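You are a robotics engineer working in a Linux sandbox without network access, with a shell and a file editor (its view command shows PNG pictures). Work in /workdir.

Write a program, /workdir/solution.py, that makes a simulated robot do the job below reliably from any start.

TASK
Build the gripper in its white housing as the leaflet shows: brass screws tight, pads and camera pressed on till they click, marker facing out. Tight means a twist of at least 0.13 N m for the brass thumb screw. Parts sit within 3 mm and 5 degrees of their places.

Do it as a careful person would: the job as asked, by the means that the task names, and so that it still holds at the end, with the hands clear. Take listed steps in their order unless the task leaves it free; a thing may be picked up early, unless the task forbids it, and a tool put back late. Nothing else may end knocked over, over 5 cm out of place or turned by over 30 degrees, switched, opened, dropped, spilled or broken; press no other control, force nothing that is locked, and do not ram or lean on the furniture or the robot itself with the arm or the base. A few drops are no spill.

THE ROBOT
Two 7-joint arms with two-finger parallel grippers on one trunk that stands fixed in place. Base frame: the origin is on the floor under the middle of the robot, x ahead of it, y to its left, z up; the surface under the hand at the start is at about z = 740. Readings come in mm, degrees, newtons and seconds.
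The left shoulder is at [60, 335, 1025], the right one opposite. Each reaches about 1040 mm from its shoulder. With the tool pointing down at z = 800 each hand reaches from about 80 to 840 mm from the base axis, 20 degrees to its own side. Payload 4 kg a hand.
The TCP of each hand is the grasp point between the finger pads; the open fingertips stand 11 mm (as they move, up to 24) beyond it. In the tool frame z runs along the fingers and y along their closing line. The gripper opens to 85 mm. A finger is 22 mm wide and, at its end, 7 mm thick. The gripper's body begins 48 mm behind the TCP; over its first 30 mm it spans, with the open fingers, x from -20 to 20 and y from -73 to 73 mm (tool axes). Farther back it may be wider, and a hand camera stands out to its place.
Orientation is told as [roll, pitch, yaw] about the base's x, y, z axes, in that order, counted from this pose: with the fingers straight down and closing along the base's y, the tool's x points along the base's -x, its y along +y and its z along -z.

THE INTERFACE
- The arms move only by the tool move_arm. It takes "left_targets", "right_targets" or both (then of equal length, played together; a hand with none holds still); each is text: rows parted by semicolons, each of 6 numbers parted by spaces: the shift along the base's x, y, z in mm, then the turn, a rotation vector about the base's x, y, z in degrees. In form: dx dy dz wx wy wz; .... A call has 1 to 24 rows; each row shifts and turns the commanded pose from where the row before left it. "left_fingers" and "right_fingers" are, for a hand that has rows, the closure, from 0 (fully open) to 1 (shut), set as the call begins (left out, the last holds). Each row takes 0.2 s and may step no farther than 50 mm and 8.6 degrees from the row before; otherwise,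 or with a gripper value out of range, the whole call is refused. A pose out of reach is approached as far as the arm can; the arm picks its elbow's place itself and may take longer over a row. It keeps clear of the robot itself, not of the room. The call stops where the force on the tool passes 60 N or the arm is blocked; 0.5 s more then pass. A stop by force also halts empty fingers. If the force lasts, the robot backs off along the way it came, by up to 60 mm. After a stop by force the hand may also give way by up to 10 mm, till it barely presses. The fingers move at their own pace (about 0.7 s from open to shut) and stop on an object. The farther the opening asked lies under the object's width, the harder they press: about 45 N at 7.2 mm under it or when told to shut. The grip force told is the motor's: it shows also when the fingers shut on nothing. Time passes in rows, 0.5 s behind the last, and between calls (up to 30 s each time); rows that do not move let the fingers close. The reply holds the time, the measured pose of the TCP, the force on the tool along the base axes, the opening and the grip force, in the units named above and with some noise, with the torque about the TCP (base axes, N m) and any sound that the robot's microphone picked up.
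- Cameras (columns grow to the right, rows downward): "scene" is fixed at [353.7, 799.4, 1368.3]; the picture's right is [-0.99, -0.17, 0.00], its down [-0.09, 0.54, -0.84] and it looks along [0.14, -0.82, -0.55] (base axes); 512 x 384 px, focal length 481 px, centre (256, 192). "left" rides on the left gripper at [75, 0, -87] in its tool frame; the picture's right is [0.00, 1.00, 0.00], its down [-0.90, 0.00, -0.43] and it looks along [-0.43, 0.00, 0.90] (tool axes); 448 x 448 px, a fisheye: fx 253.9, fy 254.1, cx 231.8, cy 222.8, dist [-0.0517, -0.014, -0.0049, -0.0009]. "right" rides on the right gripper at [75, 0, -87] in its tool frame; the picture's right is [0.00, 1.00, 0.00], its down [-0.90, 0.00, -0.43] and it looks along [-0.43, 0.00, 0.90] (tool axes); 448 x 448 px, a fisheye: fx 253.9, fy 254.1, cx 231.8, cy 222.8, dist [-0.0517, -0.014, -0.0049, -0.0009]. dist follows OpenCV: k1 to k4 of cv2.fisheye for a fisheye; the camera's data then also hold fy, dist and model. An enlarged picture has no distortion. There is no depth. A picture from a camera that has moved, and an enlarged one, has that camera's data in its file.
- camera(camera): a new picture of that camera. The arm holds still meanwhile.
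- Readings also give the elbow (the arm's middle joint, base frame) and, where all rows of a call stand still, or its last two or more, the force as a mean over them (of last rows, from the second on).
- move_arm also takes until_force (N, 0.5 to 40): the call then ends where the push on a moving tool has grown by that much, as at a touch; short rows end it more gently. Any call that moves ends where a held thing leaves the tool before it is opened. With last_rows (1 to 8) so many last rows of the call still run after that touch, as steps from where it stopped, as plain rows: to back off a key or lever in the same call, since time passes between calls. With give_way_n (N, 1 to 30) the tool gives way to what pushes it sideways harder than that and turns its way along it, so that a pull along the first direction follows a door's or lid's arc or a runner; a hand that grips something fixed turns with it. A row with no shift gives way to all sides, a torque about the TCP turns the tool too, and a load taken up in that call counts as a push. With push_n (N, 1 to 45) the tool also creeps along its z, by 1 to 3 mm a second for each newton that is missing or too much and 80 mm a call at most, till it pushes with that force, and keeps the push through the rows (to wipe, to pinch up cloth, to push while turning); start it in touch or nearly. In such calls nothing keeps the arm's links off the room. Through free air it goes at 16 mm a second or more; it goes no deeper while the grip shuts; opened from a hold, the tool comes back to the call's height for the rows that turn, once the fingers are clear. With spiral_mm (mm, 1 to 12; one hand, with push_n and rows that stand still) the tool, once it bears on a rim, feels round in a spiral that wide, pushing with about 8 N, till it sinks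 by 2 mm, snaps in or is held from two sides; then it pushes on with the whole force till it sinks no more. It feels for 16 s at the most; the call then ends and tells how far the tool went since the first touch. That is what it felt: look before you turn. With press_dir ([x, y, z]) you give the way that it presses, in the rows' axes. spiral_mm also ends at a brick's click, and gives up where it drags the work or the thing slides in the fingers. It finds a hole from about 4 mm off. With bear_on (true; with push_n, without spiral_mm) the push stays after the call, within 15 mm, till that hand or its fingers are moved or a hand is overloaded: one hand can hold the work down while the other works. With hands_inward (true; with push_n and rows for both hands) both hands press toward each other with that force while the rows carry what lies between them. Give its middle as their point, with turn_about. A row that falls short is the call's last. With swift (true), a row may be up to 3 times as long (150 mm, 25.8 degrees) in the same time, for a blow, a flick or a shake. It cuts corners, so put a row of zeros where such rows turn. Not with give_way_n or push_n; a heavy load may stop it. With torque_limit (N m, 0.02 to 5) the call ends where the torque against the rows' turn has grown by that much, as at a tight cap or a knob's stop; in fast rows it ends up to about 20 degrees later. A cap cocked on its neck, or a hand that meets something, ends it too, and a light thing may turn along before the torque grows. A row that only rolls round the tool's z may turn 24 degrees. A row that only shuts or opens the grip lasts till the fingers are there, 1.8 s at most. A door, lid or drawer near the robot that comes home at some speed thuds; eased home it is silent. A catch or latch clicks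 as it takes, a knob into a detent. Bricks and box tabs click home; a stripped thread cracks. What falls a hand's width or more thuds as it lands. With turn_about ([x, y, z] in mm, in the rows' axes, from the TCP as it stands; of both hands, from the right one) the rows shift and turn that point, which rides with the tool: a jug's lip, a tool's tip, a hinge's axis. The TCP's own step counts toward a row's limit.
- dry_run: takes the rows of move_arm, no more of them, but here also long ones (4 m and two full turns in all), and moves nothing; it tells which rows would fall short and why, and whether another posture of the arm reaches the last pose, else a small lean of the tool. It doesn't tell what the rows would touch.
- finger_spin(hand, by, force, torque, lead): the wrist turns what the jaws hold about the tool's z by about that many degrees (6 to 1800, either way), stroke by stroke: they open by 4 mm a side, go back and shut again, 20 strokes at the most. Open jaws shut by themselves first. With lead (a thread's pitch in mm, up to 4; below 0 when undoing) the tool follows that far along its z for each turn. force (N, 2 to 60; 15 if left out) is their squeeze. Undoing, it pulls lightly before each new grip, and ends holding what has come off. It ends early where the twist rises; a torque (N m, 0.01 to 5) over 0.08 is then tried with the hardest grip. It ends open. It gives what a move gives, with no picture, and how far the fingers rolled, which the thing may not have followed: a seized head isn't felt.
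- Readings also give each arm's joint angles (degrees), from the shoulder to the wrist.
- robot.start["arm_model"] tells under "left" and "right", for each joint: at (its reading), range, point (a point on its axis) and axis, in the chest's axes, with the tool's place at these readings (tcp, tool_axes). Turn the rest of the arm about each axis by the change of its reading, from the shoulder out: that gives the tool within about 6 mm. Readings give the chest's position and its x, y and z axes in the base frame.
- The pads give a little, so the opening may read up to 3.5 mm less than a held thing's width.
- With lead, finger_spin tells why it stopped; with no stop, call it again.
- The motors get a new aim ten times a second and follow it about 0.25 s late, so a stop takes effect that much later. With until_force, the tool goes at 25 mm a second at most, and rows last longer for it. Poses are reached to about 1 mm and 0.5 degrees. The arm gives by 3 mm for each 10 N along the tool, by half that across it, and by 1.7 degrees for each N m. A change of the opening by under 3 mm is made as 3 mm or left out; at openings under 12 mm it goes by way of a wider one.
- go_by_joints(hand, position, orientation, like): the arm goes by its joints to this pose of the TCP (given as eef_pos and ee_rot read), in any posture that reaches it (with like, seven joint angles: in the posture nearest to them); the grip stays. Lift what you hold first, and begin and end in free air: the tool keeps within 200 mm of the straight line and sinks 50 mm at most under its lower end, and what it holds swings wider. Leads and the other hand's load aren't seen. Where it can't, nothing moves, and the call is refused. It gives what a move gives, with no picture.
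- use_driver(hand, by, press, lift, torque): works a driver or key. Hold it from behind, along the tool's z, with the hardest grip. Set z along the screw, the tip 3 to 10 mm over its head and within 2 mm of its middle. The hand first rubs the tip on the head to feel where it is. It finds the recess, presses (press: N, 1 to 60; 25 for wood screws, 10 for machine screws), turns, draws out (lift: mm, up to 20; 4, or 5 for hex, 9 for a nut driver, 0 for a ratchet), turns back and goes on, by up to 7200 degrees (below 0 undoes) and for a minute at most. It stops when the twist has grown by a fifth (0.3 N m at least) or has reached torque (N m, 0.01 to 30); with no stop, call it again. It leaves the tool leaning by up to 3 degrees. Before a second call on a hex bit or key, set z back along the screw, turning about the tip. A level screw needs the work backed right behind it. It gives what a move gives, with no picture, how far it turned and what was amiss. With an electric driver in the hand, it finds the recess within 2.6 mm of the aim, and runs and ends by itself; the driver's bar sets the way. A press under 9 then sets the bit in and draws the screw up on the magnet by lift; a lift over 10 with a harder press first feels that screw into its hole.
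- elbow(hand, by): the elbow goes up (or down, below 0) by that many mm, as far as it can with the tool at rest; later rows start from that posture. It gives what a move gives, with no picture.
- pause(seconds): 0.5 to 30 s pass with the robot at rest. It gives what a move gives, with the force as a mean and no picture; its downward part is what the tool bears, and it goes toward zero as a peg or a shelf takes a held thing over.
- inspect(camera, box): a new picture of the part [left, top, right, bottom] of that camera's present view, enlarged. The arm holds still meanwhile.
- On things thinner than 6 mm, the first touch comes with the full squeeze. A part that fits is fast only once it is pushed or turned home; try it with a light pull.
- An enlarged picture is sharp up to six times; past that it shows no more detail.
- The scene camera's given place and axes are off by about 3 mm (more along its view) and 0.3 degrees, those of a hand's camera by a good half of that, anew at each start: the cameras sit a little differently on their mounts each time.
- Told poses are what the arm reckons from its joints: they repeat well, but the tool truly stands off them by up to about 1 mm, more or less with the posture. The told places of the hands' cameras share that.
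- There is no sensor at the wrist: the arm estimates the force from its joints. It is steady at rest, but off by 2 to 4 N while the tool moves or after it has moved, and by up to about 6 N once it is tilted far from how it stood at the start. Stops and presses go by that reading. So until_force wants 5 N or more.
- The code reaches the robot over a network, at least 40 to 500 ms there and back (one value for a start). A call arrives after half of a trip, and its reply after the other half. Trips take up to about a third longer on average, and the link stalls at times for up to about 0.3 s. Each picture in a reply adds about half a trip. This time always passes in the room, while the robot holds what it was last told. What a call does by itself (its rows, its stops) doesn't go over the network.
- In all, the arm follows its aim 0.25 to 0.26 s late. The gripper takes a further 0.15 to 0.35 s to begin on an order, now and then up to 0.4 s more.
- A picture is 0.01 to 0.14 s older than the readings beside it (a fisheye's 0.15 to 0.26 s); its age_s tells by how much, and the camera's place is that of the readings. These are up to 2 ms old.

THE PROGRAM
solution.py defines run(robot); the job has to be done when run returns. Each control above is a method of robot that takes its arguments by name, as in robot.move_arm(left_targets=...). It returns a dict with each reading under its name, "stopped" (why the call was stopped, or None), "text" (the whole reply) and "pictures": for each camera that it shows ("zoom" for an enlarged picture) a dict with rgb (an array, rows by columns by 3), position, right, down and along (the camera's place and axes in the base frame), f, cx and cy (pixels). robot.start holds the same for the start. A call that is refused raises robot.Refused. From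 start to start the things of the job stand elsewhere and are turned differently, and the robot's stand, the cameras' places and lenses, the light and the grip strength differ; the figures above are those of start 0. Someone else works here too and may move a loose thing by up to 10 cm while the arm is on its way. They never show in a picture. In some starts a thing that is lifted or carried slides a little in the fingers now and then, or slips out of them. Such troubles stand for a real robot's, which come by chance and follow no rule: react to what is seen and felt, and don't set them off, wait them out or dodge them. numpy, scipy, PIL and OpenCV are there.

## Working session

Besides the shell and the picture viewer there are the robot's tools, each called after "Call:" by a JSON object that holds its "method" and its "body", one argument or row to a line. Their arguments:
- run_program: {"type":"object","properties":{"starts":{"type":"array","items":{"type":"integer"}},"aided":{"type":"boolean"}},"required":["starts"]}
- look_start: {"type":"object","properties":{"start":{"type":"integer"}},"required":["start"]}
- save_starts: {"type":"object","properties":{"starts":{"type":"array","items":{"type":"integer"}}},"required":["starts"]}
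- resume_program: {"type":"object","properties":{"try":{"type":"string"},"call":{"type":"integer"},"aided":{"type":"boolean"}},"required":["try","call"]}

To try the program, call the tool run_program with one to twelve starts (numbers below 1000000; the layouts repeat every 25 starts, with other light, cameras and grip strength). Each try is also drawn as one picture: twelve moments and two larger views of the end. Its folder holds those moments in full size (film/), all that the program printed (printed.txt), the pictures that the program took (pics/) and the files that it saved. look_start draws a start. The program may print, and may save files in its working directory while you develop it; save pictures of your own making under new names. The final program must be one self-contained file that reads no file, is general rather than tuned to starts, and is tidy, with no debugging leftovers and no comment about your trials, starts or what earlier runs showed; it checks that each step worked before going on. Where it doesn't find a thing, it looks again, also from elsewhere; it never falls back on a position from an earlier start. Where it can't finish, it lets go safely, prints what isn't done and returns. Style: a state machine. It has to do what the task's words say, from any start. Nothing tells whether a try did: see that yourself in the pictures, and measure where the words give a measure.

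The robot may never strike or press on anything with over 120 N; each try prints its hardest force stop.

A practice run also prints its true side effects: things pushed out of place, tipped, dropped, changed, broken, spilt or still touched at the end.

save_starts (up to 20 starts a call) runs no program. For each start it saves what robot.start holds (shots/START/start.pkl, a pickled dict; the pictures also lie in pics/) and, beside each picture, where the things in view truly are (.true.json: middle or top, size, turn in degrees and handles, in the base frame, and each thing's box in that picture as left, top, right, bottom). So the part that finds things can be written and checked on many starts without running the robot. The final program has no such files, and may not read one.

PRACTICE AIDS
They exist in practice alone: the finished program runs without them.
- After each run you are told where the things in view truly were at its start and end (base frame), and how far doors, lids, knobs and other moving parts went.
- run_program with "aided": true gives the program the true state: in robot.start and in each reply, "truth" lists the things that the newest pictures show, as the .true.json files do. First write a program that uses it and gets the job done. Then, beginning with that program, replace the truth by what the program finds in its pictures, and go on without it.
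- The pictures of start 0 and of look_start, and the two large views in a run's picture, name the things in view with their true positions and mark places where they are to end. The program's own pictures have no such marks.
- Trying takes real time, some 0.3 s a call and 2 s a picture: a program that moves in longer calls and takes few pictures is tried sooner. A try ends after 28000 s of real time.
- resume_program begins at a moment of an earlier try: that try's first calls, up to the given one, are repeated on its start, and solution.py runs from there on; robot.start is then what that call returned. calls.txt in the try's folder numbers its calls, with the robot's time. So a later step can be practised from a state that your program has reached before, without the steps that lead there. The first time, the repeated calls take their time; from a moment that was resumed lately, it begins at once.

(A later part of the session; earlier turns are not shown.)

```bash
cd /workdir; cat src/a_geom.py src/b_shapes.py
```

```text
import functools
import itertools
import re
from dataclasses import dataclass, field

import cv2
import numpy as np
from scipy.optimize import least_squares
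from scipy.spatial.transform import Rotation

# ----------------------------------------------------------------------------------------------
# Poses are 4 x 4 matrices; lengths are in mm, angles in degrees.
# ----------------------------------------------------------------------------------------------

UP = np.array([0.0, 0.0, 1.0])


def pose(position=(0, 0, 0), rotation=None):
    T = np.eye(4)
    T[:3, 3] = position
    if rotation is not None:
        T[:3, :3] = rotation
    return T


def turn(x=0.0, y=0.0, z=0.0):
    """Rotation about the fixed x, y and z axes, in that order."""
    return Rotation.from_euler("xyz", [x, y, z], degrees=True).as_matrix()


def flat(x, y, z, yaw=0.0):
    return pose((x, y, z), turn(z=yaw))


def inv(T):
    return pose(-T[:3, :3].T @ T[:3, 3], T[:3, :3].T)


def apply(T, points):
    return np.asarray(points, float) @ T[:3, :3].T + T[:3, 3]


def nudged(T, step):
    """T shifted by step[:3] and turned about its own origin by the rotation vector step[3:]."""
    return pose(T[:3, 3] + step[:3], Rotation.from_rotvec(step[3:], degrees=True).as_matrix() @ T[:3, :3])


def step_between(A, B):
    """The step that nudges A onto B."""
    return np.r_[B[:3, 3] - A[:3, 3], Rotation.from_matrix(B[:3, :3] @ A[:3, :3].T).as_rotvec(degrees=True)]


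def raised(T, dz):
    return pose(T[:3, 3] + dz * UP, T[:3, :3])


def yaw_of(T):
    return np.degrees(np.arctan2(T[1, 0], T[0, 0]))


def tilt_of(T):
    return np.degrees(np.arccos(np.clip(T[2, 2], -1, 1)))


def unit(v):
    return v / np.maximum(np.linalg.norm(v, axis=-1, keepdims=True), 1e-9)


def angle_between(a, b):
    return np.degrees(np.arccos(np.clip((unit(a) * unit(b)).sum(axis=-1), -1, 1)))


def norm(v):
    return float(np.linalg.norm(v))


# ----------------------------------------------------------------------------------------------
# Shapes: what a thing looks like (edges, coloured spots) and the room that it takes (solids).
# ----------------------------------------------------------------------------------------------

MAT, LIGHT, DARK, ORANGE, BRASS = range(5)
SIDES = (-1, 1)


def box_solid(xs, ys, zs):
    """A convex solid is 14 rows (n, d), with n.p <= d inside."""
    low, high = np.sort([xs, ys, zs], axis=1).T
    planes = np.r_[np.c_[np.eye(3), high], np.c_[-np.eye(3), -low]]
    return planes[np.arange(14) % 6]


def box_skin(xs, ys, zs, step):
    """Points all over the faces of a box."""
    axes = [np.linspace(a, b, int(np.ceil(abs(b - a) / step)) + 1) for a, b in (xs, ys, zs)]
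    grid = np.stack(np.meshgrid(*axes, indexing="ij"), axis=-1)
    skin = np.ones(grid.shape[:3], bool)
    skin[1:-1, 1:-1, 1:-1] = False
    return grid[skin]


def placed(solids, T):
    normals = solids[..., :3] @ T[:3, :3].T
    return np.concatenate([normals, (solids[..., 3] + normals @ T[:3, 3])[..., None]], axis=-1)


def joined(solids):
    return np.concatenate([np.zeros((0, 14, 4)), *solids])


def hidden(points, eye, solids, shrink=0.15):
    """Which of the points one of the solids hides from the eye."""
    if len(points) and len(solids) > 6:
        middle = points.mean(axis=0)
        radii = np.linspace(np.linalg.norm(points - middle, axis=1).max(), 0, 24) + norm(eye - middle) / 40
        distances = (solids[..., :3] @ np.linspace(middle, eye, 24).T - solids[..., 3:]).max(axis=1)
        solids = solids[(distances < radii).any(axis=1)]
    if not len(points) or not len(solids):
        return np.zeros(len(points), bool)
    planes = solids.reshape(-1, 4)
    outside = points @ planes[:, :3].T - planes[:, 3] + shrink
    rate = (eye - points) @ planes[:, :3].T
    rate[np.abs(rate) < 1e-9] = 1e-9
    crossing = -outside / rate
    enter = np.where(rate < 0, crossing, 0).reshape(len(points), -1, 14).max(axis=2)
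    leave = np.where(rate > 0, crossing, 1).reshape(len(points), -1, 14).min(axis=2)
    return (np.maximum(enter, 0) < leave).any(axis=1)


def gap(points, solids):
    """The least distance from the points to the solids; near corners it comes out too small."""
    middle = points.mean(axis=0)
    radius = np.linalg.norm(points - middle, axis=1).max()
    least = 50.0
    for solid in solids[(solids[..., :3] @ middle - solids[..., 3]).max(axis=1) < radius + least]:
        least = min(least, (solid[:, :3] @ points.T - solid[:, 3:]).max(axis=0).min())
    return least


class Shape:
    def __init__(self, step):
        self.step = step
        self.points, self.directions = np.zeros((0, 3)), np.zeros((0, 3))
        self.spots, self.colours = np.zeros((0, 3)), np.zeros(0, int)
        self.solids, self.skin = joined([]), np.zeros((0, 3))
        self.rods = []

    @property
    def middle(self):
        return (self.skin.min(axis=0) + self.skin.max(axis=0)) / 2

    @property
    def radius(self):
        return np.linalg.norm(self.skin - self.middle, axis=1).max()

    def heights(self, T):
        return apply(T, self.skin)[:, 2]

    def line(self, a, b):
        a, b = np.array(a, float), np.array(b, float)
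        count = max(3, int(norm(b - a) / self.step))
        self.points = np.r_[self.points, np.linspace(a, b, count + 2)[1:-1]]
        self.directions = np.r_[self.directions, np.tile(unit(b - a), (count, 1))]

    def rectangle(self, xs, ys, z, corner=0.0):
        (x0, x1), (y0, y1) = sorted(xs), sorted(ys)
        for y in ys:
            self.line((x0 + corner, y, z), (x1 - corner, y, z))
        for x in xs:
            self.line((x, y0 + corner, z), (x, y1 - corner, z))

    def uprights(self, xs, ys, zs):
        for x, y in itertools.product(xs, ys):
            self.line((x, y, zs[0]), (x, y, zs[1]))

    def circle(self, x, y, z, radius):
        angles = np.linspace(0, 2 * np.pi, max(10, int(2 * np.pi * radius / self.step)), endpoint=False)
        outward = np.c_[np.cos(angles), np.sin(angles), 0 * angles]
        self.points = np.r_[self.points, (x, y, z) + radius * outward]
        self.directions = np.r_[self.directions, np.cross(UP, outward)]

    def paint(self, colour, xs, ys, zs):
        spots = np.array(list(itertools.product(xs, ys, zs)), float)
        self.spots = np.r_[self.spots, spots]
        self.colours = np.r_[self.colours, np.full(len(spots), colour)]

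    def paint_ring(self, colour, radius, z):
        for angle in np.radians(np.arange(0, 360, 45)):
            self.paint(colour, [radius * np.cos(angle)], [radius * np.sin(angle)], [z])

    def box(self, xs, ys, zs):
        self.solids = np.r_[self.solids, [box_solid(xs, ys, zs)]]
        self.skin = np.r_[self.skin, box_skin(xs, ys, zs, 5.0)]

    def rod(self, radius, zs, outline=True):
        """A cylinder round the z axis."""
        angles = np.radians(np.arange(0, 360, 30))
        outward = np.c_[np.cos(angles), np.sin(angles), 0 * angles]
        planes = np.r_[np.c_[outward, np.full(12, 0.966 * radius)], [[0, 0, 1, zs[1]], [0, 0, -1, -zs[0]]]]
        self.solids = np.r_[self.solids, [planes]]
        self.skin = np.r_[self.skin, radius * outward + zs[0] * UP, radius * outward + zs[1] * UP]
        if outline:
            self.rods.append((radius, zs))

    def edges(self, eye):
        """Edge points and their directions, with the outlines that the rods show to this eye."""
        points, directions = [self.points], [self.directions]
        across = unit(np.cross(UP, eye))
        for (radius, zs), side in itertools.product(self.rods, SIDES):
            heights = np.arange(zs[0] + 1, zs[1] - 0.9, self.step)
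            points.append(side * radius * across + heights[:, None] * UP)
            directions.append(np.tile(UP, (len(heights), 1)))
        return np.concatenate(points), np.concatenate(directions)


def span(half):
    return -half, half


TABLE = -78.5
FLOOR = -10.5
POST_Y = 36.0
POST_TOP = FLOOR + 66
SCREW_Y = 72.0
TRAY_X = 44.0
SLOT_X = -36.0


def housing_shape():
    """The origin is the middle of its top face; the marker's slot is on -x, the camera's tray on +x."""
    s = Shape(3.0)
    s.rectangle(span(29), span(82), 0, corner=5)
    s.rectangle(span(25), span(46), 0)
    s.rectangle(span(14.55), span(14.55), FLOOR)
    s.line((-43, -26.5, -24), (-43, 26.5, -24))
    s.box(span(29), span(82), (-50, -43))
    s.box(span(45), span(46), (TABLE, -68))
    s.box((-43, -29), span(26.5), (-42, -24))
    s.box((29, 58.5), span(24.4), (-20, -8))
    for k in SIDES:
        s.circle(0, k * SCREW_Y, 0, 2.4)
        s.line((-43, k * 26.5, -24), (-30, k * 26.5, -24))
        s.line((31, k * 24.4, -8), (58, k * 24.4, -8))
        s.box(span(29), (k * 14.55, k * 82), (-50, FLOOR))
        s.box((k * 14.55, k * 29), span(82), (-50, FLOOR))
        s.box(span(29), (k * 46, k * 82), (-50, 0))
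        s.box((k * 25, k * 29), span(82), (-50, 0))
        s.box(span(10), (k * 16.5, k * 21.5), (FLOOR - 1, -1))
    s.paint(LIGHT, (-22, 0, 22), (-77, -62, -52, 52, 62, 77), [0])
    s.paint(DARK, (38, 50), (-15, 0, 15), [-8])
    s.paint(DARK, [-40], (-15, 0, 15), [-24])
    return s


def motor_shape():
    s = Shape(2.0)
    s.rectangle(span(13.7), span(13.7), 31.8, corner=1)
    s.rectangle(span(14), span(14), 26.8, corner=1)
    s.rectangle(span(14), span(14), 2, corner=1)
    s.uprights(span(14), span(14), (4, 26))
    s.circle(0, 0, 49, 3.5)
    for x, y in itertools.product(span(10.5), span(10.5)):
        s.circle(x, y, 32, 1.6)
    s.box(span(14), span(14), (0, 26.8))
    s.box(span(13.7), span(13.7), (0, 31.8))
    s.rod(4, (31, 48.5), outline=False)
    s.paint(LIGHT, (-11, -6, 6, 11), (-5.5, 5.5), [32])
    s.paint(LIGHT, (-5.5, 5.5), (-11, 11), [32])
    s.paint(DARK, span(14), (-7, 7), [15])
    s.paint(DARK, (-7, 7), span(14), [15])
    return s


def pinion_shape():
    s = Shape(1.5)
    s.circle(0, 0, 21, 7.55)
    s.circle(0, 0, 21, 4.24)
    for angle, k in itertools.product(range(0, 360, 30), SIDES):
        s.line(turn(z=angle) @ (10, k * 0.55, 10), turn(z=angle) @ (13.5, k * 0.27, 10))
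    s.rod(8, (0, 20.5), outline=False)
    s.rod(14, (0, 9.9), outline=False)
    s.paint_ring(BRASS, 6, 21)
    s.paint_ring(BRASS, 9.5, 10)
    s.paint(DARK, span(1), span(1), [21])
    return s


def jaw_shape():
    """The origin is under the post; the rack runs from there along -y, on the -x side."""
    s = Shape(2.0)
    s.line((-24.6, -58, 10), (-24.6, 4, 10))
    s.line((-24.6, -58, 10), (-14.7, -58, 10))
    s.line((-24.6, 4, 10), (-8, 4, 10))
    s.line((-14.7, -4, 10), (-8, -4, 10))
    s.uprights(span(8), span(3.95), (12, 62))
    s.rectangle(span(6.8), span(2.8), 66)
    for tooth in -51.8 + 2 * np.pi * np.arange(8):
        s.line((-14.7, tooth + 1, 10), (-14.7, tooth + 4, 10))
        for k in SIDES:
            s.line((-14.7, tooth + k * 0.65, 10), (-10.3, tooth + k * 0.35, 10))
    s.box((-24.6, -14.7), (-58, 4), (0, 10))
    s.box((-15, 8), span(4), (0, 10))
    s.box(span(8), span(3.95), (0, 64.5))
    s.paint(LIGHT, (-22, -17.5), np.linspace(-54, 0, 7), [10])
    s.paint(LIGHT, (-3, 3), [0], [66])
    return s


def cover_shape():
    s = Shape(3.0)
    s.rectangle(span(29), span(82), 5, corner=5)
    s.circle(0, 0, 5, 8.5)
    for k in SIDES:
        s.circle(0, k * SCREW_Y, 5, 2.75)
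        s.circle(-k * 18, k * 56, 5, 2.1)
        s.rectangle(span(8.75), (k * 21.6, k * 46.4), 5)
        s.box((k * 8.75, k * 29), span(82), (0, 5))
        s.box(span(29), (k * 46.4, k * 82), (0, 5))
    s.paint(DARK, (-23, -14, 14, 23), (-75, -45, -15, 15, 45, 75), [5])
    return s


def screw_shape():
    s = Shape(1.2)
    s.circle(0, 0, 25.6, 8.55)
    s.circle(0, 0, 16, 8.9)
    s.circle(0, 0, 10, 5)
    s.rod(8.9, (16, 25.3))
    s.rod(5, (10, 16))
    s.rod(2.4, (1, 10))
    s.rod(1.3, (0, 1), outline=False)
    s.paint_ring(BRASS, 8.9, 21)
    s.paint_ring(BRASS, 2.4, 5)
    s.paint_ring(BRASS, 6.5, 26)
    s.paint(BRASS, span(1.5), span(1.5), [26])
    return s


def pad_shape():
    s = Shape(1.5)
    s.rectangle(span(11.25), span(7.25), 22, corner=1)
    s.rectangle(span(11.25), span(7.25), 0.3, corner=1)
    s.uprights(span(11.25), span(7.25), (1, 19))
    s.box(span(11.25), span(7.25), (0, 22))
    s.paint(ORANGE, (-8, 0, 8), (-4, 0, 4), [22])
    s.paint(ORANGE, span(11.25), span(3), (5, 15))
    s.paint(ORANGE, span(6), span(7.25), (5, 15))
    return s


def camera_shape():
    s = Shape(2.0)
    s.rectangle(span(11), span(21), 25, corner=1)
    s.rectangle(span(11), span(21), 0.5, corner=1)
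    s.uprights(span(11), span(21), (3, 23))
    for k in SIDES:
        s.circle(0, k * 11, 26, 3.92)
        s.circle(0, k * 11, 25.8, 5.8)
        s.paint(LIGHT, span(3.45), k * 11 + np.array(span(3.45)), [26])
    s.box(span(11), span(21), (0, 25))
    s.paint(DARK, span(8), (-18, -6, 6, 18), [25])
    s.paint(DARK, [0], [0], [25])
    s.paint(DARK, span(11), span(12), [12])
    return s


MARKER_MIDDLE, MARKER_HALF = 37.15, 17.56


def marker_shape():
    """The printed face looks along -x."""
    s = Shape(2.0)
    s.rectangle(span(4), span(23), 60)
    s.rectangle(span(4), span(23), 0)
    s.uprights(span(4), span(23), (1, 59))
    for k in SIDES:
        edge = MARKER_MIDDLE + k * MARKER_HALF
        s.line((-4.15, -MARKER_HALF, edge), (-4.15, MARKER_HALF, edge))
        s.line((-4.15, k * MARKER_HALF, MARKER_MIDDLE - MARKER_HALF), (-4.15, k * MARKER_HALF, MARKER_MIDDLE + MARKER_HALF))
    s.box(span(4), span(23), (0, 60))
    s.paint(LIGHT, span(1.5), np.linspace(-20, 20, 6), [60])
    s.paint(DARK, [-4.15], span(15), MARKER_MIDDLE + np.array([-15, 0, 15]))
    s.paint(LIGHT, [4], span(15), MARKER_MIDDLE + np.array([-15, 0, 15]))
    return s


def marker_holder_shape():
    """The origin is that of the marker plate that stands in it."""
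    s = Shape(3.0)
    s.box(span(16), span(30), (-4, 0))
    s.box(span(7.5), span(26.5), (-4, 10))
    return s


LEAFLET_HALF, LEAFLET_LEAN = 210.0, 30.0


def leaflet_shape():
    """The origin is the middle of its lower edge; z runs up the sheet, and the print looks along -x."""
    s = Shape(8.0)
    s.box((0, 150), span(LEAFLET_HALF), (0, 310))
    return s


def tip_reach(opening):
    """How far the fingertips stand beyond the TCP."""
    return float(np.interp(opening, (0, 17, 34, 47, 60, 73, 85), (23.8, 24.0, 22.8, 21.2, 18.7, 15.0, 10.6)))


def finger_boxes(opening):
    """The fingers' ends in the tool frame."""
    tip, inner = tip_reach(opening), opening / 2
    return [box for k in SIDES for box in ((span(11), (k * inner, k * (inner + 7.3)), (tip - 38, tip)),
                                           (span(7.5), (k * (inner + 7), k * (inner + 13.5)), (tip - 42, tip - 4)))]


def finger_solids(opening):
    """What of the hand may stand in its own camera's way."""
    tip, inner = tip_reach(opening), opening / 2
    links = [box for k in SIDES for box in ((span(19.5), (k * (inner + 1), k * (inner + 14)), (-50, tip - 39)),
                                            (span(14), (k * (inner + 7), k * (inner + 32)), (-50, tip - 43)))]
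    return np.array([box_solid(*box) for box in finger_boxes(opening) + links + [(span(20), span(74), (-92, -48))]])


@functools.lru_cache(maxsize=None)
def gripper_skin(opening):
    """Points all over the hand: fingers, their links, the body, the camera and the wrist."""
    tip, inner = tip_reach(opening), opening / 2
    swing = np.radians(39 - 46 * opening / 85)
    knuckle, elbow = (inner + 7.5, tip - 44.5), (inner + 25.5, tip - 51)
    crank = (30.6 + 31.7 * np.cos(swing), -84 + 31.7 * np.sin(swing))
    ring = 6.5 * np.array([(np.cos(a), np.sin(a)) for a in np.radians(np.arange(0, 360, 45))])
    points = [box_skin(*box, 7.0) for box in finger_boxes(opening)]
    for a, b, half in (((13.2, -78), knuckle, 19.5), (knuckle, elbow, 14), (elbow, crank, 14), (crank, (30.6, -84), 14)):
        outline = (np.linspace(a, b, 2 + int(norm(np.subtract(a, b)) / 9))[:, None] + ring).reshape(-1, 2)
        points += [np.c_[np.full(len(outline), x), outline * (k, 1)] for x in (-half, 0, half) for k in SIDES]
    body = [(span(20), span(40), (-80, -62)), (span(42), span(42), (-300, -78)), ((-56, -25), span(18), (-120, -82)),
            ((55, 98), span(16), (-120, -78)), ((40, 98), span(46), (-168, -128))]
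    return np.concatenate(points + [box_skin(*box, 14.0) for box in body])
```

```bash
cd /workdir; cat src/c_vision.py src/d_hand.py
```

```text
# ----------------------------------------------------------------------------------------------
# Vision: a shape is first searched for by its edges and colours, then fitted to the edges.
# ----------------------------------------------------------------------------------------------

EDGE_BINS = 8
NOTHING = joined([])


def ramp(value, low, high):
    return np.clip((value - low) / (high - low), 0, 1)


def tints(image):
    """Redness, blueness and brightness, all logarithmic."""
    logs = np.log(image + 6.0)
    return logs[..., 0] - logs[..., 1], logs[..., 2] - logs[..., 1], logs.mean(axis=-1)


class View:
    """An enlarged picture from a hand's camera."""

    def __init__(self, picture, tool, mount, opening, mat_tint):
        self.rgb = np.asarray(picture["rgb"])
        self.f, self.centre = picture["f"], np.array([picture["cx"], picture["cy"]])
        self.size = np.array(self.rgb.shape[1::-1])
        self.smooth = cv2.GaussianBlur(self.rgb.astype(np.float32), (0, 0), 1.0)
        self.tool, self.camera = tool, tool @ mount
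        self.fingers = placed(finger_solids(opening), tool)
        self.mat_tint = mat_tint or self.measure_mat()
        self.feature_maps = {}

    @property
    def eye(self):
        return self.camera[:3, 3]

    def measure_mat(self):
        """The redness and blueness of the green mat, which is the least red of the large areas in sight."""
        red, blue, _ = tints(self.smooth[::4, ::4])
        green = np.abs(red - np.percentile(red, 12)) < 0.04
        return np.median(red[green]), np.median(blue[green])

    def project(self, points):
        local = apply(inv(self.camera), points)
        return self.centre + self.f * local[..., :2] / np.maximum(local[..., 2:], 1.0)

    def at_height(self, pixels, z):
        rays = np.c_[(np.atleast_2d(pixels) - self.centre) / self.f, np.ones(len(np.atleast_2d(pixels)))]
        rays = rays @ self.camera[:3, :3].T
        return self.eye + rays * ((z - self.eye[2]) / rays[:, 2])[:, None]

    def mm_per_pixel(self, point):
        return apply(inv(self.camera), point)[2] / self.f

    def shows(self, points, solids=NOTHING, border=4):
        pixels = self.project(points)
        inside = ((pixels > border) & (pixels < self.size - 1 - border)).all(axis=1)
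        return inside & ~hidden(points, self.eye, solids) & ~hidden(points, self.eye, self.fingers, shrink=-0.5)

    def edges(self, shape, T, others):
        """The shape's edge points in sight, and the edges' normals in the picture."""
        points, directions = shape.edges(apply(inv(T), self.eye))
        world = apply(T, points)
        along = self.project(world + 0.1 * directions @ T[:3, :3].T) - self.project(world)
        broadside = np.linalg.norm(along, axis=1) * self.mm_per_pixel(T[:3, 3]) > 0.02
        seen = broadside & self.shows(world, joined([placed(shape.solids, T), others]))
        return points[seen], unit(along[seen]) @ np.array([[0, 1], [-1, 0]])

    def colours(self):
        """How far each pixel has each colour, judged against the mat."""
        red, blue, bright = tints(cv2.GaussianBlur(self.smooth, (0, 0), 0.7))
        red, blue = red - self.mat_tint[0], blue - self.mat_tint[1]
        glare = ramp(self.smooth[..., 1], 215, 240) * ramp(self.smooth[..., 2], 150, 200)
        mat = ramp(np.hypot(red, 0.6 * blue), 0.17, 0.09) * (1 - glare)
        bright = bright - (np.percentile(bright[mat > 0.5], 60) if (mat > 0.5).mean() > 0.03 else np.log(100.0))
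        grey = ramp(blue, -0.45, -0.25)
        light = np.maximum(glare, grey * ramp(red, 0.12, 0.2) * ramp(bright, -0.2, 0.1))
        dark = np.maximum(ramp(bright, -0.6, -1.0), grey * ramp(red, 0.14, 0.24) * ramp(bright, 0.25, -0.05))
        warm = ramp(blue, -0.25, -0.5)
        orange = warm * ramp(red, 0.58, 0.72)
        brass = warm * ramp(red, 0.76, 0.62)
        return np.array([mat, light, dark, orange, brass], np.float32)

    def features(self, shrink):
        """At a coarser scale: the colours, then the edge strength in each direction."""
        if shrink not in self.feature_maps:
            size = tuple(np.round(self.size / shrink).astype(int))
            image = cv2.resize(np.sqrt(self.rgb.astype(np.float32)), size, interpolation=cv2.INTER_AREA)
            image = cv2.GaussianBlur(image, (0, 0), 0.7)
            across, down = (cv2.Sobel(image, cv2.CV_32F, *order) / 8 for order in ((1, 0), (0, 1)))
            angles = np.arange(EDGE_BINS) * np.pi / EDGE_BINS
            slopes = np.array([np.linalg.norm(across * np.cos(a) + down * np.sin(a), axis=2) for a in angles])
            strength = np.maximum(slopes - np.roll(slopes, EDGE_BINS // 2, axis=0), 0)
            maps = [cv2.resize(colour, size, interpolation=cv2.INTER_AREA) for colour in self.colours]
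            maps += [cv2.GaussianBlur(s / (s + 0.2), (0, 0), 0.8) * 1.4 for s in strength]
            self.feature_maps[shrink] = np.array(maps, np.float32)
        return self.feature_maps[shrink]


def grid(*ranges):
    """All shifts within (half width, step) along x, y and z."""
    axes = [np.arange(-round(half / step), round(half / step) + 1) * step for half, step in ranges]
    return np.array(list(itertools.product(*axes)), np.float32)


def table_grid(half, step=1.0):
    return grid((half, step), (half, step), (0, 1))


def scan(view, shape, starts, shifts, others=NOTHING, grain=0.7):
    """The best of the poses 'starts', each under every shift, and its score (about 0 to 1)."""
    shrink = max(1.0, round(2 * grain / view.mm_per_pixel(starts[0][:3, 3])) / 2)
    maps = view.features(shrink)
    rows, columns = maps.shape[1:]
    scale = np.array([columns, rows]) / view.size
    moves = (shifts @ view.camera[:3, :3]).astype(np.float32)
    best = 0.0, starts[0]
    for T in starts:
        points, normals = view.edges(shape, T, others)
        spots = view.shows(apply(T, shape.spots), joined([placed(shape.solids, T), others]))
        if len(points) < 12:
            continue
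        chosen = np.linspace(0, len(points) - 1, min(len(points), 70)).astype(int)
        bins = np.round(np.arctan2(normals[chosen, 1], normals[chosen, 0]) / np.pi * EDGE_BINS).astype(int)
        channel = np.r_[len(view.colours) + bins % EDGE_BINS, shape.colours[spots]]
        weight = np.r_[np.full(len(chosen), 0.6 / max(len(chosen), 30)), np.full(spots.sum(), 0.4 / max(spots.sum(), 4))]
        local = apply(inv(view.camera) @ T, np.r_[points[chosen], shape.spots[spots]]).astype(np.float32)
        depth = np.float32(view.f) / (local[:, 2] + moves[:, 2:])
        u, v = (np.clip(((local[:, i] + moves[:, i:i + 1]) * depth + np.float32(view.centre[i] + 0.5))
                        * np.float32(scale[i]), 0, limit - 1).astype(np.int32) for i, limit in enumerate((columns, rows)))
        scores = maps.ravel()[(channel * rows + v) * columns + u] @ weight.astype(np.float32)
        k = scores.argmax()
        if scores[k] > best[0]:
            best = float(scores[k]), pose(T[:3, 3] + shifts[k], T[:3, :3])
    return best


def nearest_edges(view, pixels, normals, reach):
    """Along each normal, the offset of the best edge within reach, and whether there is one."""
    steps = np.arange(-reach - 1, reach + 1.01, 0.5)
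    tangents = normals[:, ::-1] * (1, -1)
    samples = (pixels[:, None, None] + steps[:, None, None] * normals[:, None, None]
               + np.array([-1.5, 0, 1.5])[:, None] * tangents[:, None, None]).reshape(len(pixels), -1, 2)
    profile = cv2.remap(view.smooth, samples.astype(np.float32), None, cv2.INTER_LINEAR, borderMode=cv2.BORDER_REPLICATE)
    profile = profile.reshape(len(pixels), len(steps), 3, 3).mean(axis=2)
    slope = np.linalg.norm(profile[:, 2:] - profile[:, :-2], axis=2)
    before, here, after = slope[:, :-2], slope[:, 1:-1], slope[:, 2:]
    merit = here * ((here >= before) & (here > after)) * np.exp(-0.5 * (steps[2:-2] / reach) ** 2)
    rows, k = np.arange(len(pixels)), merit.argmax(axis=1)
    a, b, c = before[rows, k], here[rows, k], after[rows, k]
    return steps[2:-2][k] + 0.25 * (a - c) / np.minimum(a - 2 * b + c, -1e-6), merit[rows, k] > 2.5


@dataclass
class Fit:
    pose: np.ndarray
    support: float      # the share of the edge points in sight that lie on an edge of the picture
    count: int          # how many are in sight
    colour: float       # how well the spots in sight have their colours


def fit(view, shape, start, prior, sigma, others=NOTHING, axes=np.eye(3), reach=1.5):
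    """Lay the shape's edges on the picture's; sigma says how far, along axes, the pose may be from prior."""
    T = start
    stiffness = np.kron(np.eye(2), axes.T) / np.array(sigma, float)[:, None]
    scale = view.mm_per_pixel(start[:3, 3])
    finest = max(2.0, 0.25 / scale)
    for pixels_reach in np.geomspace(max(reach / scale, finest), finest, 5):
        points, normals = view.edges(shape, T, others)
        if len(points) < 8:
            return Fit(start, 0.0, len(points), 0.0)
        pixels = view.project(apply(T, points))
        offsets, found = nearest_edges(view, pixels, normals, pixels_reach)
        targets = pixels + offsets[:, None] * normals
        noise = max(0.25, 0.04 / scale) * np.sqrt(max(len(points), 20) / 20)
        for _ in range(4):
            world = apply(T, points)
            local = apply(inv(view.camera), world)
            miss = ((targets - view.project(world)) * normals).sum(axis=1)
            pull = np.c_[normals, -(normals * local[:, :2]).sum(axis=1) / local[:, 2]] * view.f / local[:, 2:]
            pull = pull @ view.camera[:3, :3].T
            jacobian = np.c_[pull, np.radians(np.cross(world - T[:3, 3], pull))]
            weight = found / np.sqrt(1 + (3.5 * miss / pixels_reach) ** 2) / noise
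            system = np.r_[jacobian * weight[:, None], stiffness]
            wanted = np.r_[miss * weight, stiffness @ step_between(T, prior)]
            T = nudged(T, np.linalg.lstsq(system, wanted, rcond=None)[0])
    support = np.mean(found & (np.abs(miss) < 0.4 * finest))
    return Fit(T, float(support), len(points), colour_match(view, shape, T, others))


def colour_match(view, shape, T, others=NOTHING):
    world = apply(T, shape.spots)
    seen = view.shows(world, joined([placed(shape.solids, T), others]))
    u, v = np.round(view.project(world[seen])).astype(int).T
    return float(view.colours[shape.colours[seen], v, u].mean()) if seen.any() else 0.5


def outline_match(view, shape, T, others):
    """How much the patch of mat that the shape would hide and the patch that is hidden have in common."""
    middle = view.at_height(view.project(apply(T, shape.middle)), TABLE)[0]
    points = middle + table_grid(1.5 * shape.radius, shape.radius / 20)
    points = points[view.shows(points, others)]
    solids = placed(shape.solids, T)
    points = points[hidden(points, view.eye, solids, shrink=-7)]
    u, v = np.round(view.project(points)).astype(int).T
    covered, expected = view.colours[MAT][v, u] < 0.5, hidden(points, view.eye, solids, shrink=0)
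    return (np.sum(covered & expected) + 5) / (np.sum(covered | expected) + 10)


def blobs(view, colour, z, spacing, limit=40):
    """Places at height z where a patch of this colour stands out from what is round it."""
    scale = view.mm_per_pixel(view.at_height(view.size / 2, z)[0])
    shrink = max(1.0, 1.5 / scale)
    small = cv2.resize(view.colours[colour], None, fx=1 / shrink, fy=1 / shrink, interpolation=cv2.INTER_AREA)
    unit_px = 1 / (scale * shrink)
    response = (cv2.GaussianBlur(small, (0, 0), 0.22 * spacing * unit_px)
                - cv2.GaussianBlur(small, (0, 0), 2.2 * spacing * unit_px))
    found = []
    while len(found) < limit and response.max() > 0.2:
        v, u = np.unravel_index(response.argmax(), response.shape)
        found.append(view.at_height((np.array([u, v]) + 0.5) * shrink, z)[0])
        cv2.circle(response, (int(u), int(v)), int(spacing * unit_px), 0, -1)
    return found


class MatMap:
    """Where round the housing some view has shown bare mat."""
    HALF, STEP = 460, 2

    def __init__(self):
        self.seen = np.zeros((2 * self.HALF // self.STEP + 1,) * 2, np.float32)

    def add(self, view):
        pixels = np.round(view.project(table_grid(self.HALF, self.STEP) + TABLE * UP)).astype(int)
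        inside = ((pixels >= 0) & (pixels < view.size)).all(axis=1)
        u, v = pixels[inside].T
        self.seen.flat[inside] = np.maximum(self.seen.flat[inside], view.colours[MAT][v, u])

    def bare(self, points):
        cell = np.clip(np.round((points + self.HALF) / self.STEP).astype(int), 0, len(self.seen) - 1)
        return self.seen[cell[..., 0], cell[..., 1]]
# ----------------------------------------------------------------------------------------------
# One arm with its gripper and its camera.
# ----------------------------------------------------------------------------------------------

DOWN = np.diag([-1.0, 1.0, -1.0])
UPPER_ARM, FOREARM, WRIST_LENGTH = 420.8, 314.4, 309.5
LONGEST_REACH, SHORTEST_REACH = 728.0, 270.0
ELBOW_UP = (-23, 6, 0, 97, 0, 76, 114)
FULL_OPENING = 85.0
STILL = np.zeros(6)


class Trouble(Exception):
    """A step did not go as planned."""


def tool_rotation(yaw, lean=(0.0, 0.0)):
    """Fingers down, turned by yaw, then leaned by a level rotation vector."""
    return Rotation.from_rotvec([*lean, 0], degrees=True).as_matrix() @ turn(z=yaw) @ DOWN


def tool_yaw(T):
    return np.degrees(np.arctan2(-T[..., 1, 0] - T[..., 0, 1], T[..., 1, 1] - T[..., 0, 0]))


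def tool_lean(T):
    return unit(np.array([T[1, 2], -T[0, 2]])) * (180 - tilt_of(T))


def bearing(v):
    return np.degrees(np.arctan2(v[..., 1], v[..., 0]))


def shift(x=0.0, y=0.0, z=0.0):
    return np.array([x, y, z, 0, 0, 0], float)


def as_text(rows):
    return "; ".join(" ".join(f"{value:.3f}" for value in row) for row in rows)


class Hand:
    """Its poses are in the base frame at first, and in the housing's frame once that has been measured."""

    def __init__(self, robot, side):
        self.robot, self.side = robot, side
        self.sign = 1 if side == "left" else -1
        self.shoulder = np.add((60, self.sign * 335, 0), robot.start["chest position"])
        self.home = pose((380, self.sign * 470, 1060), tool_rotation(self.sign * 90))
        self.lens = robot.start["pictures"][side]
        self.frame = np.eye(4)
        self.note(robot.start)
        self.aim = self.tool.copy()
        self.told_mount = inv(self.tool) @ self.told_camera(self.lens)
        self.mount = self.told_mount.copy()
        self.mat_tint = None
        self.rested = True
        self.snapped = False

    def adopt(self, frame):
        self.frame = frame
        self.tool, self.aim, self.home = (inv(frame) @ T for T in (self.tool, self.aim, self.home))
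        self.shoulder = apply(inv(frame), self.shoulder)

    def told_camera(self, picture):
        axes = np.c_[picture["right"], picture["down"], picture["along"]]
        return inv(self.frame) @ pose(picture["position"], Rotation.from_matrix(axes).as_matrix())

    def note(self, reply):
        self.tool = inv(self.frame) @ pose(reply[self.side + "_eef_pos"], turn(*reply[self.side + "_ee_rot"]) @ DOWN)
        self.force = np.array(reply[self.side + "_force"])
        self.torque = np.array(reply[self.side + "_wrist_torque"])
        self.opening = reply[self.side + "_opening"]
        self.squeeze = reply[self.side + "_finger_force"]

    def call(self, control, **arguments):
        reply = getattr(self.robot, control)(**arguments)
        if self.side + "_eef_pos" in reply:
            self.note(reply)
        self.snapped |= bool(re.search("heard:.*(snap|click)", reply["text"]))
        return reply

    def rest(self, seconds=0.5):
        """Lets the arm come to rest; when it is free, that also shows where it was last told to be."""
        self.call("pause", seconds=seconds)
        if not self.rested and norm(self.force) < 5:
            error = step_between(self.aim, self.tool)
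            self.aim = nudged(self.aim, error * (0.8 if norm(error[:3]) > 1.5 else 0.3))
        self.rested = True

    # Reach

    def arm_span(self, T):
        """From the shoulder to the wrist; T may be a stack of poses, here and in the next two."""
        return T[..., :3, 3] - WRIST_LENGTH * T[..., :3, 2] - self.shoulder

    def winding(self, T):
        """How far round its range, 0 to 360, the wrist stands; at 180 the camera is away from the shoulder."""
        return self.sign * (tool_yaw(T) - bearing(self.arm_span(T))) % 360

    def strain(self, T):
        """How awkward the pose is for the arm; infinite if it is out of reach."""
        length = np.linalg.norm(self.arm_span(T), axis=-1)
        ahead = unit(self.arm_span(T))
        across = unit(np.cross(UP, ahead))
        droop = np.arccos(np.clip((length ** 2 + FOREARM ** 2 - UPPER_ARM ** 2) / (2 * length * FOREARM), -1, 1))[..., None]
        forearm = ahead * np.cos(droop) + np.cross(across, ahead) * np.sin(droop)
        hinge = np.cross(forearm, T[..., :3, 2])
        hinge = unit(np.where(angle_between(hinge, across)[..., None] < 90, hinge, -hinge) + 0.2 * across)
        bend, twist = angle_between(forearm, T[..., :3, 2]), angle_between(-hinge, T[..., :3, 1])
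        return np.where((length > SHORTEST_REACH) & (length < LONGEST_REACH) & (twist < 150) & (bend < 112),
                        np.maximum(length - 690, 0) / 25 + (twist / 120) ** 2 + np.maximum(bend - 100, 0) / 5, np.inf)

    def within_reach(self, T):
        """T, drawn in toward the shoulder or pushed out from it where the arm needs that."""
        span_now = self.arm_span(T)
        level = norm(span_now[:2])
        limits = np.sqrt(np.maximum(np.square([SHORTEST_REACH, LONGEST_REACH]) - span_now[2] ** 2, 0))
        return nudged(T, shift(*(span_now[:2] * (np.clip(level, *limits) / level - 1))))

    # Motion

    def play(self, rows, opening=None, **options):
        """One call of move_arm; keeps track of the commanded pose."""
        if opening is not None:
            options[self.side + "_fingers"] = float(np.clip(1 - opening / FULL_OPENING, 0, 1))
        in_base = (np.reshape(rows, (-1, 3)) @ self.frame[:3, :3].T).reshape(-1, 6)
        reply = self.call("move_arm", **{self.side + "_targets": as_text(in_base)}, **options)
        self.rested = False
        for row in rows:
            self.aim = nudged(self.aim, row)
        if reply["stopped"] or "push_n" in options or "out of reach" in reply["text"]:
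            self.aim = self.tool.copy()
        return reply

    def between(self, A, B, step):
        """Poses from A to B, no more than step mm or 8 degrees apart, with the wrist inside its range."""
        a, b = (np.r_[T[:3, 3], bearing(self.arm_span(T)) + self.sign * self.winding(T), tool_lean(T)] for T in (A, B))
        count = int(max(1, np.ceil(norm((b - a)[:3]) / step), np.ceil((abs(b[3] - a[3]) + norm((b - a)[4:])) / 8)))
        poses = [pose(p[:3], tool_rotation(p[3], p[4:])) for p in np.linspace(a, b, count + 1)[1:]]
        return [self.within_reach(T) for T in poses[:-1]] + [B]

    def follow(self, poses, opening=None, **options):
        """Moves through the poses, and makes up for it once if the hand ends beside the last."""
        for _ in range(2):
            rows = [step_between(A, B) for A, B in zip([self.aim] + poses, poses)]
            for first in range(0, len(rows), 24):
                reply = self.play(rows[first:first + 24], opening, **options)
                if reply["stopped"]:
                    raise Trouble(f"the {self.side} hand stopped: {reply['stopped']}")
                if "out of reach" in reply["text"]:
                    raise Trouble(f"the {self.side} hand can't reach its goal")
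            error = step_between(self.tool, poses[-1])
            if norm(error[:3]) < 3 and norm(error[3:]) < 2:
                return
            D('made up', error)
            self.rest()
            self.aim = self.tool.copy()
            poses = self.between(self.aim, poses[-1], 10.0)
        raise Trouble(f"the {self.side} hand is held off its goal")

    def go(self, goal, step=30.0, opening=None, **options):
        self.follow(self.between(self.aim, goal, step), opening, **options)

    def rise(self, distance):
        self.go(self.within_reach(raised(self.aim, distance)), 8.0)

    def go_home_by_joints(self):
        """Takes up the elbow-up posture that all other moves count on; only for use high over the table."""
        self.call("go_by_joints", hand=self.side, position=self.home[:3, 3].tolist(),
                  orientation=[0, 0, self.sign * 90], like=list(ELBOW_UP))
        self.aim = self.home.copy()

    def lower(self, distance, force=6.0):
        """Straight down until a touch; the hand then bears no more than lightly."""
        count = int(np.clip(np.ceil(distance / 2), 1, 24))
        self.play([shift(z=-distance / count)] * count, until_force=force)
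        if (lag := self.tool[2, 3] - self.aim[2, 3]) > 1:
            self.play([shift(z=lag - 0.5)])

    def push(self, force, **options):
        """Presses straight down, from a touch."""
        self.play([STILL] * 4, push_n=force, press_dir=[0, 0, -1], **options)

    def ease_off(self):
        """Rises until the tool follows; after a push the commanded pose lies well below the true one."""
        start = self.tool[2, 3]
        for _ in range(12):
            self.play([shift(z=2)] * (4 if self.force[2] > 12 else 2))
            if self.tool[2, 3] > start + 1.5:
                break
        self.rest()
        self.aim = self.tool.copy()

    def set_opening(self, opening):
        self.play([STILL], opening)
        for _ in range(4):
            before = self.opening
            self.rest()
            if abs(self.opening - before) < 0.3:
                break

    # Pictures

    def fisheye_pixels(self, points):
        x, y, z = apply(inv(self.tool @ self.mount), points).T
        angle = np.arctan2(np.hypot(x, y), z)
        radius = angle * (1 + sum(k * angle ** (2 * i + 2) for i, k in enumerate(self.lens["dist"])))
        radius = radius / np.maximum(np.hypot(x, y), 1e-9)
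        return np.c_[self.lens["cx"] + self.lens["f"] * x * radius, self.lens["cy"] + self.lens["fy"] * y * radius]

    def look(self, points, margin):
        """An enlarged picture that holds these points, with a margin in mm."""
        if not self.rested:
            self.rest()
        points = np.atleast_2d(points)
        pixels = self.fisheye_pixels(points)
        pad = margin * self.lens["f"] / norm(points.mean(axis=0) - (self.tool @ self.mount)[:3, 3])
        middle = (pixels.min(axis=0) + pixels.max(axis=0)) / 2
        half = max(np.ptp(pixels, axis=0).max() / 2 + pad, 30)
        size = np.array(self.lens["rgb"].shape[1::-1])
        middle = np.clip(middle, 70, size - 70)
        box = np.r_[np.maximum(middle - half, 30), np.minimum(middle + half, size - 30)]
        picture = self.call("inspect", camera=self.side, box=[int(b) for b in box])["pictures"]["zoom"]
        tool = pose(self.tool[:3, 3], self.told_camera(picture)[:3, :3] @ self.told_mount[:3, :3].T)
        view = View(picture, tool, self.mount, self.opening, self.mat_tint)
        self.mat_tint = view.mat_tint
        return view

    def vantage(self, point, distance, winding=180.0, lean=13.0):
        """A tool pose that shows the point clear of the fingers; it leans away from the shoulder as far as it must."""
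        outward = bearing(point - self.shoulder)
        for more in range(0, 45, 3):
            rotation = tool_rotation(outward + self.sign * winding, turn(z=outward)[:2, 1] * -(lean + more))
            sight = rotation @ self.mount[:3, :3] @ unit(np.array([0, -0.22, 1]))
            T = pose(point - distance * sight - rotation @ self.mount[:3, 3], rotation)
            if norm(self.arm_span(T)) < LONGEST_REACH:
                break
        return self.within_reach(T)
```

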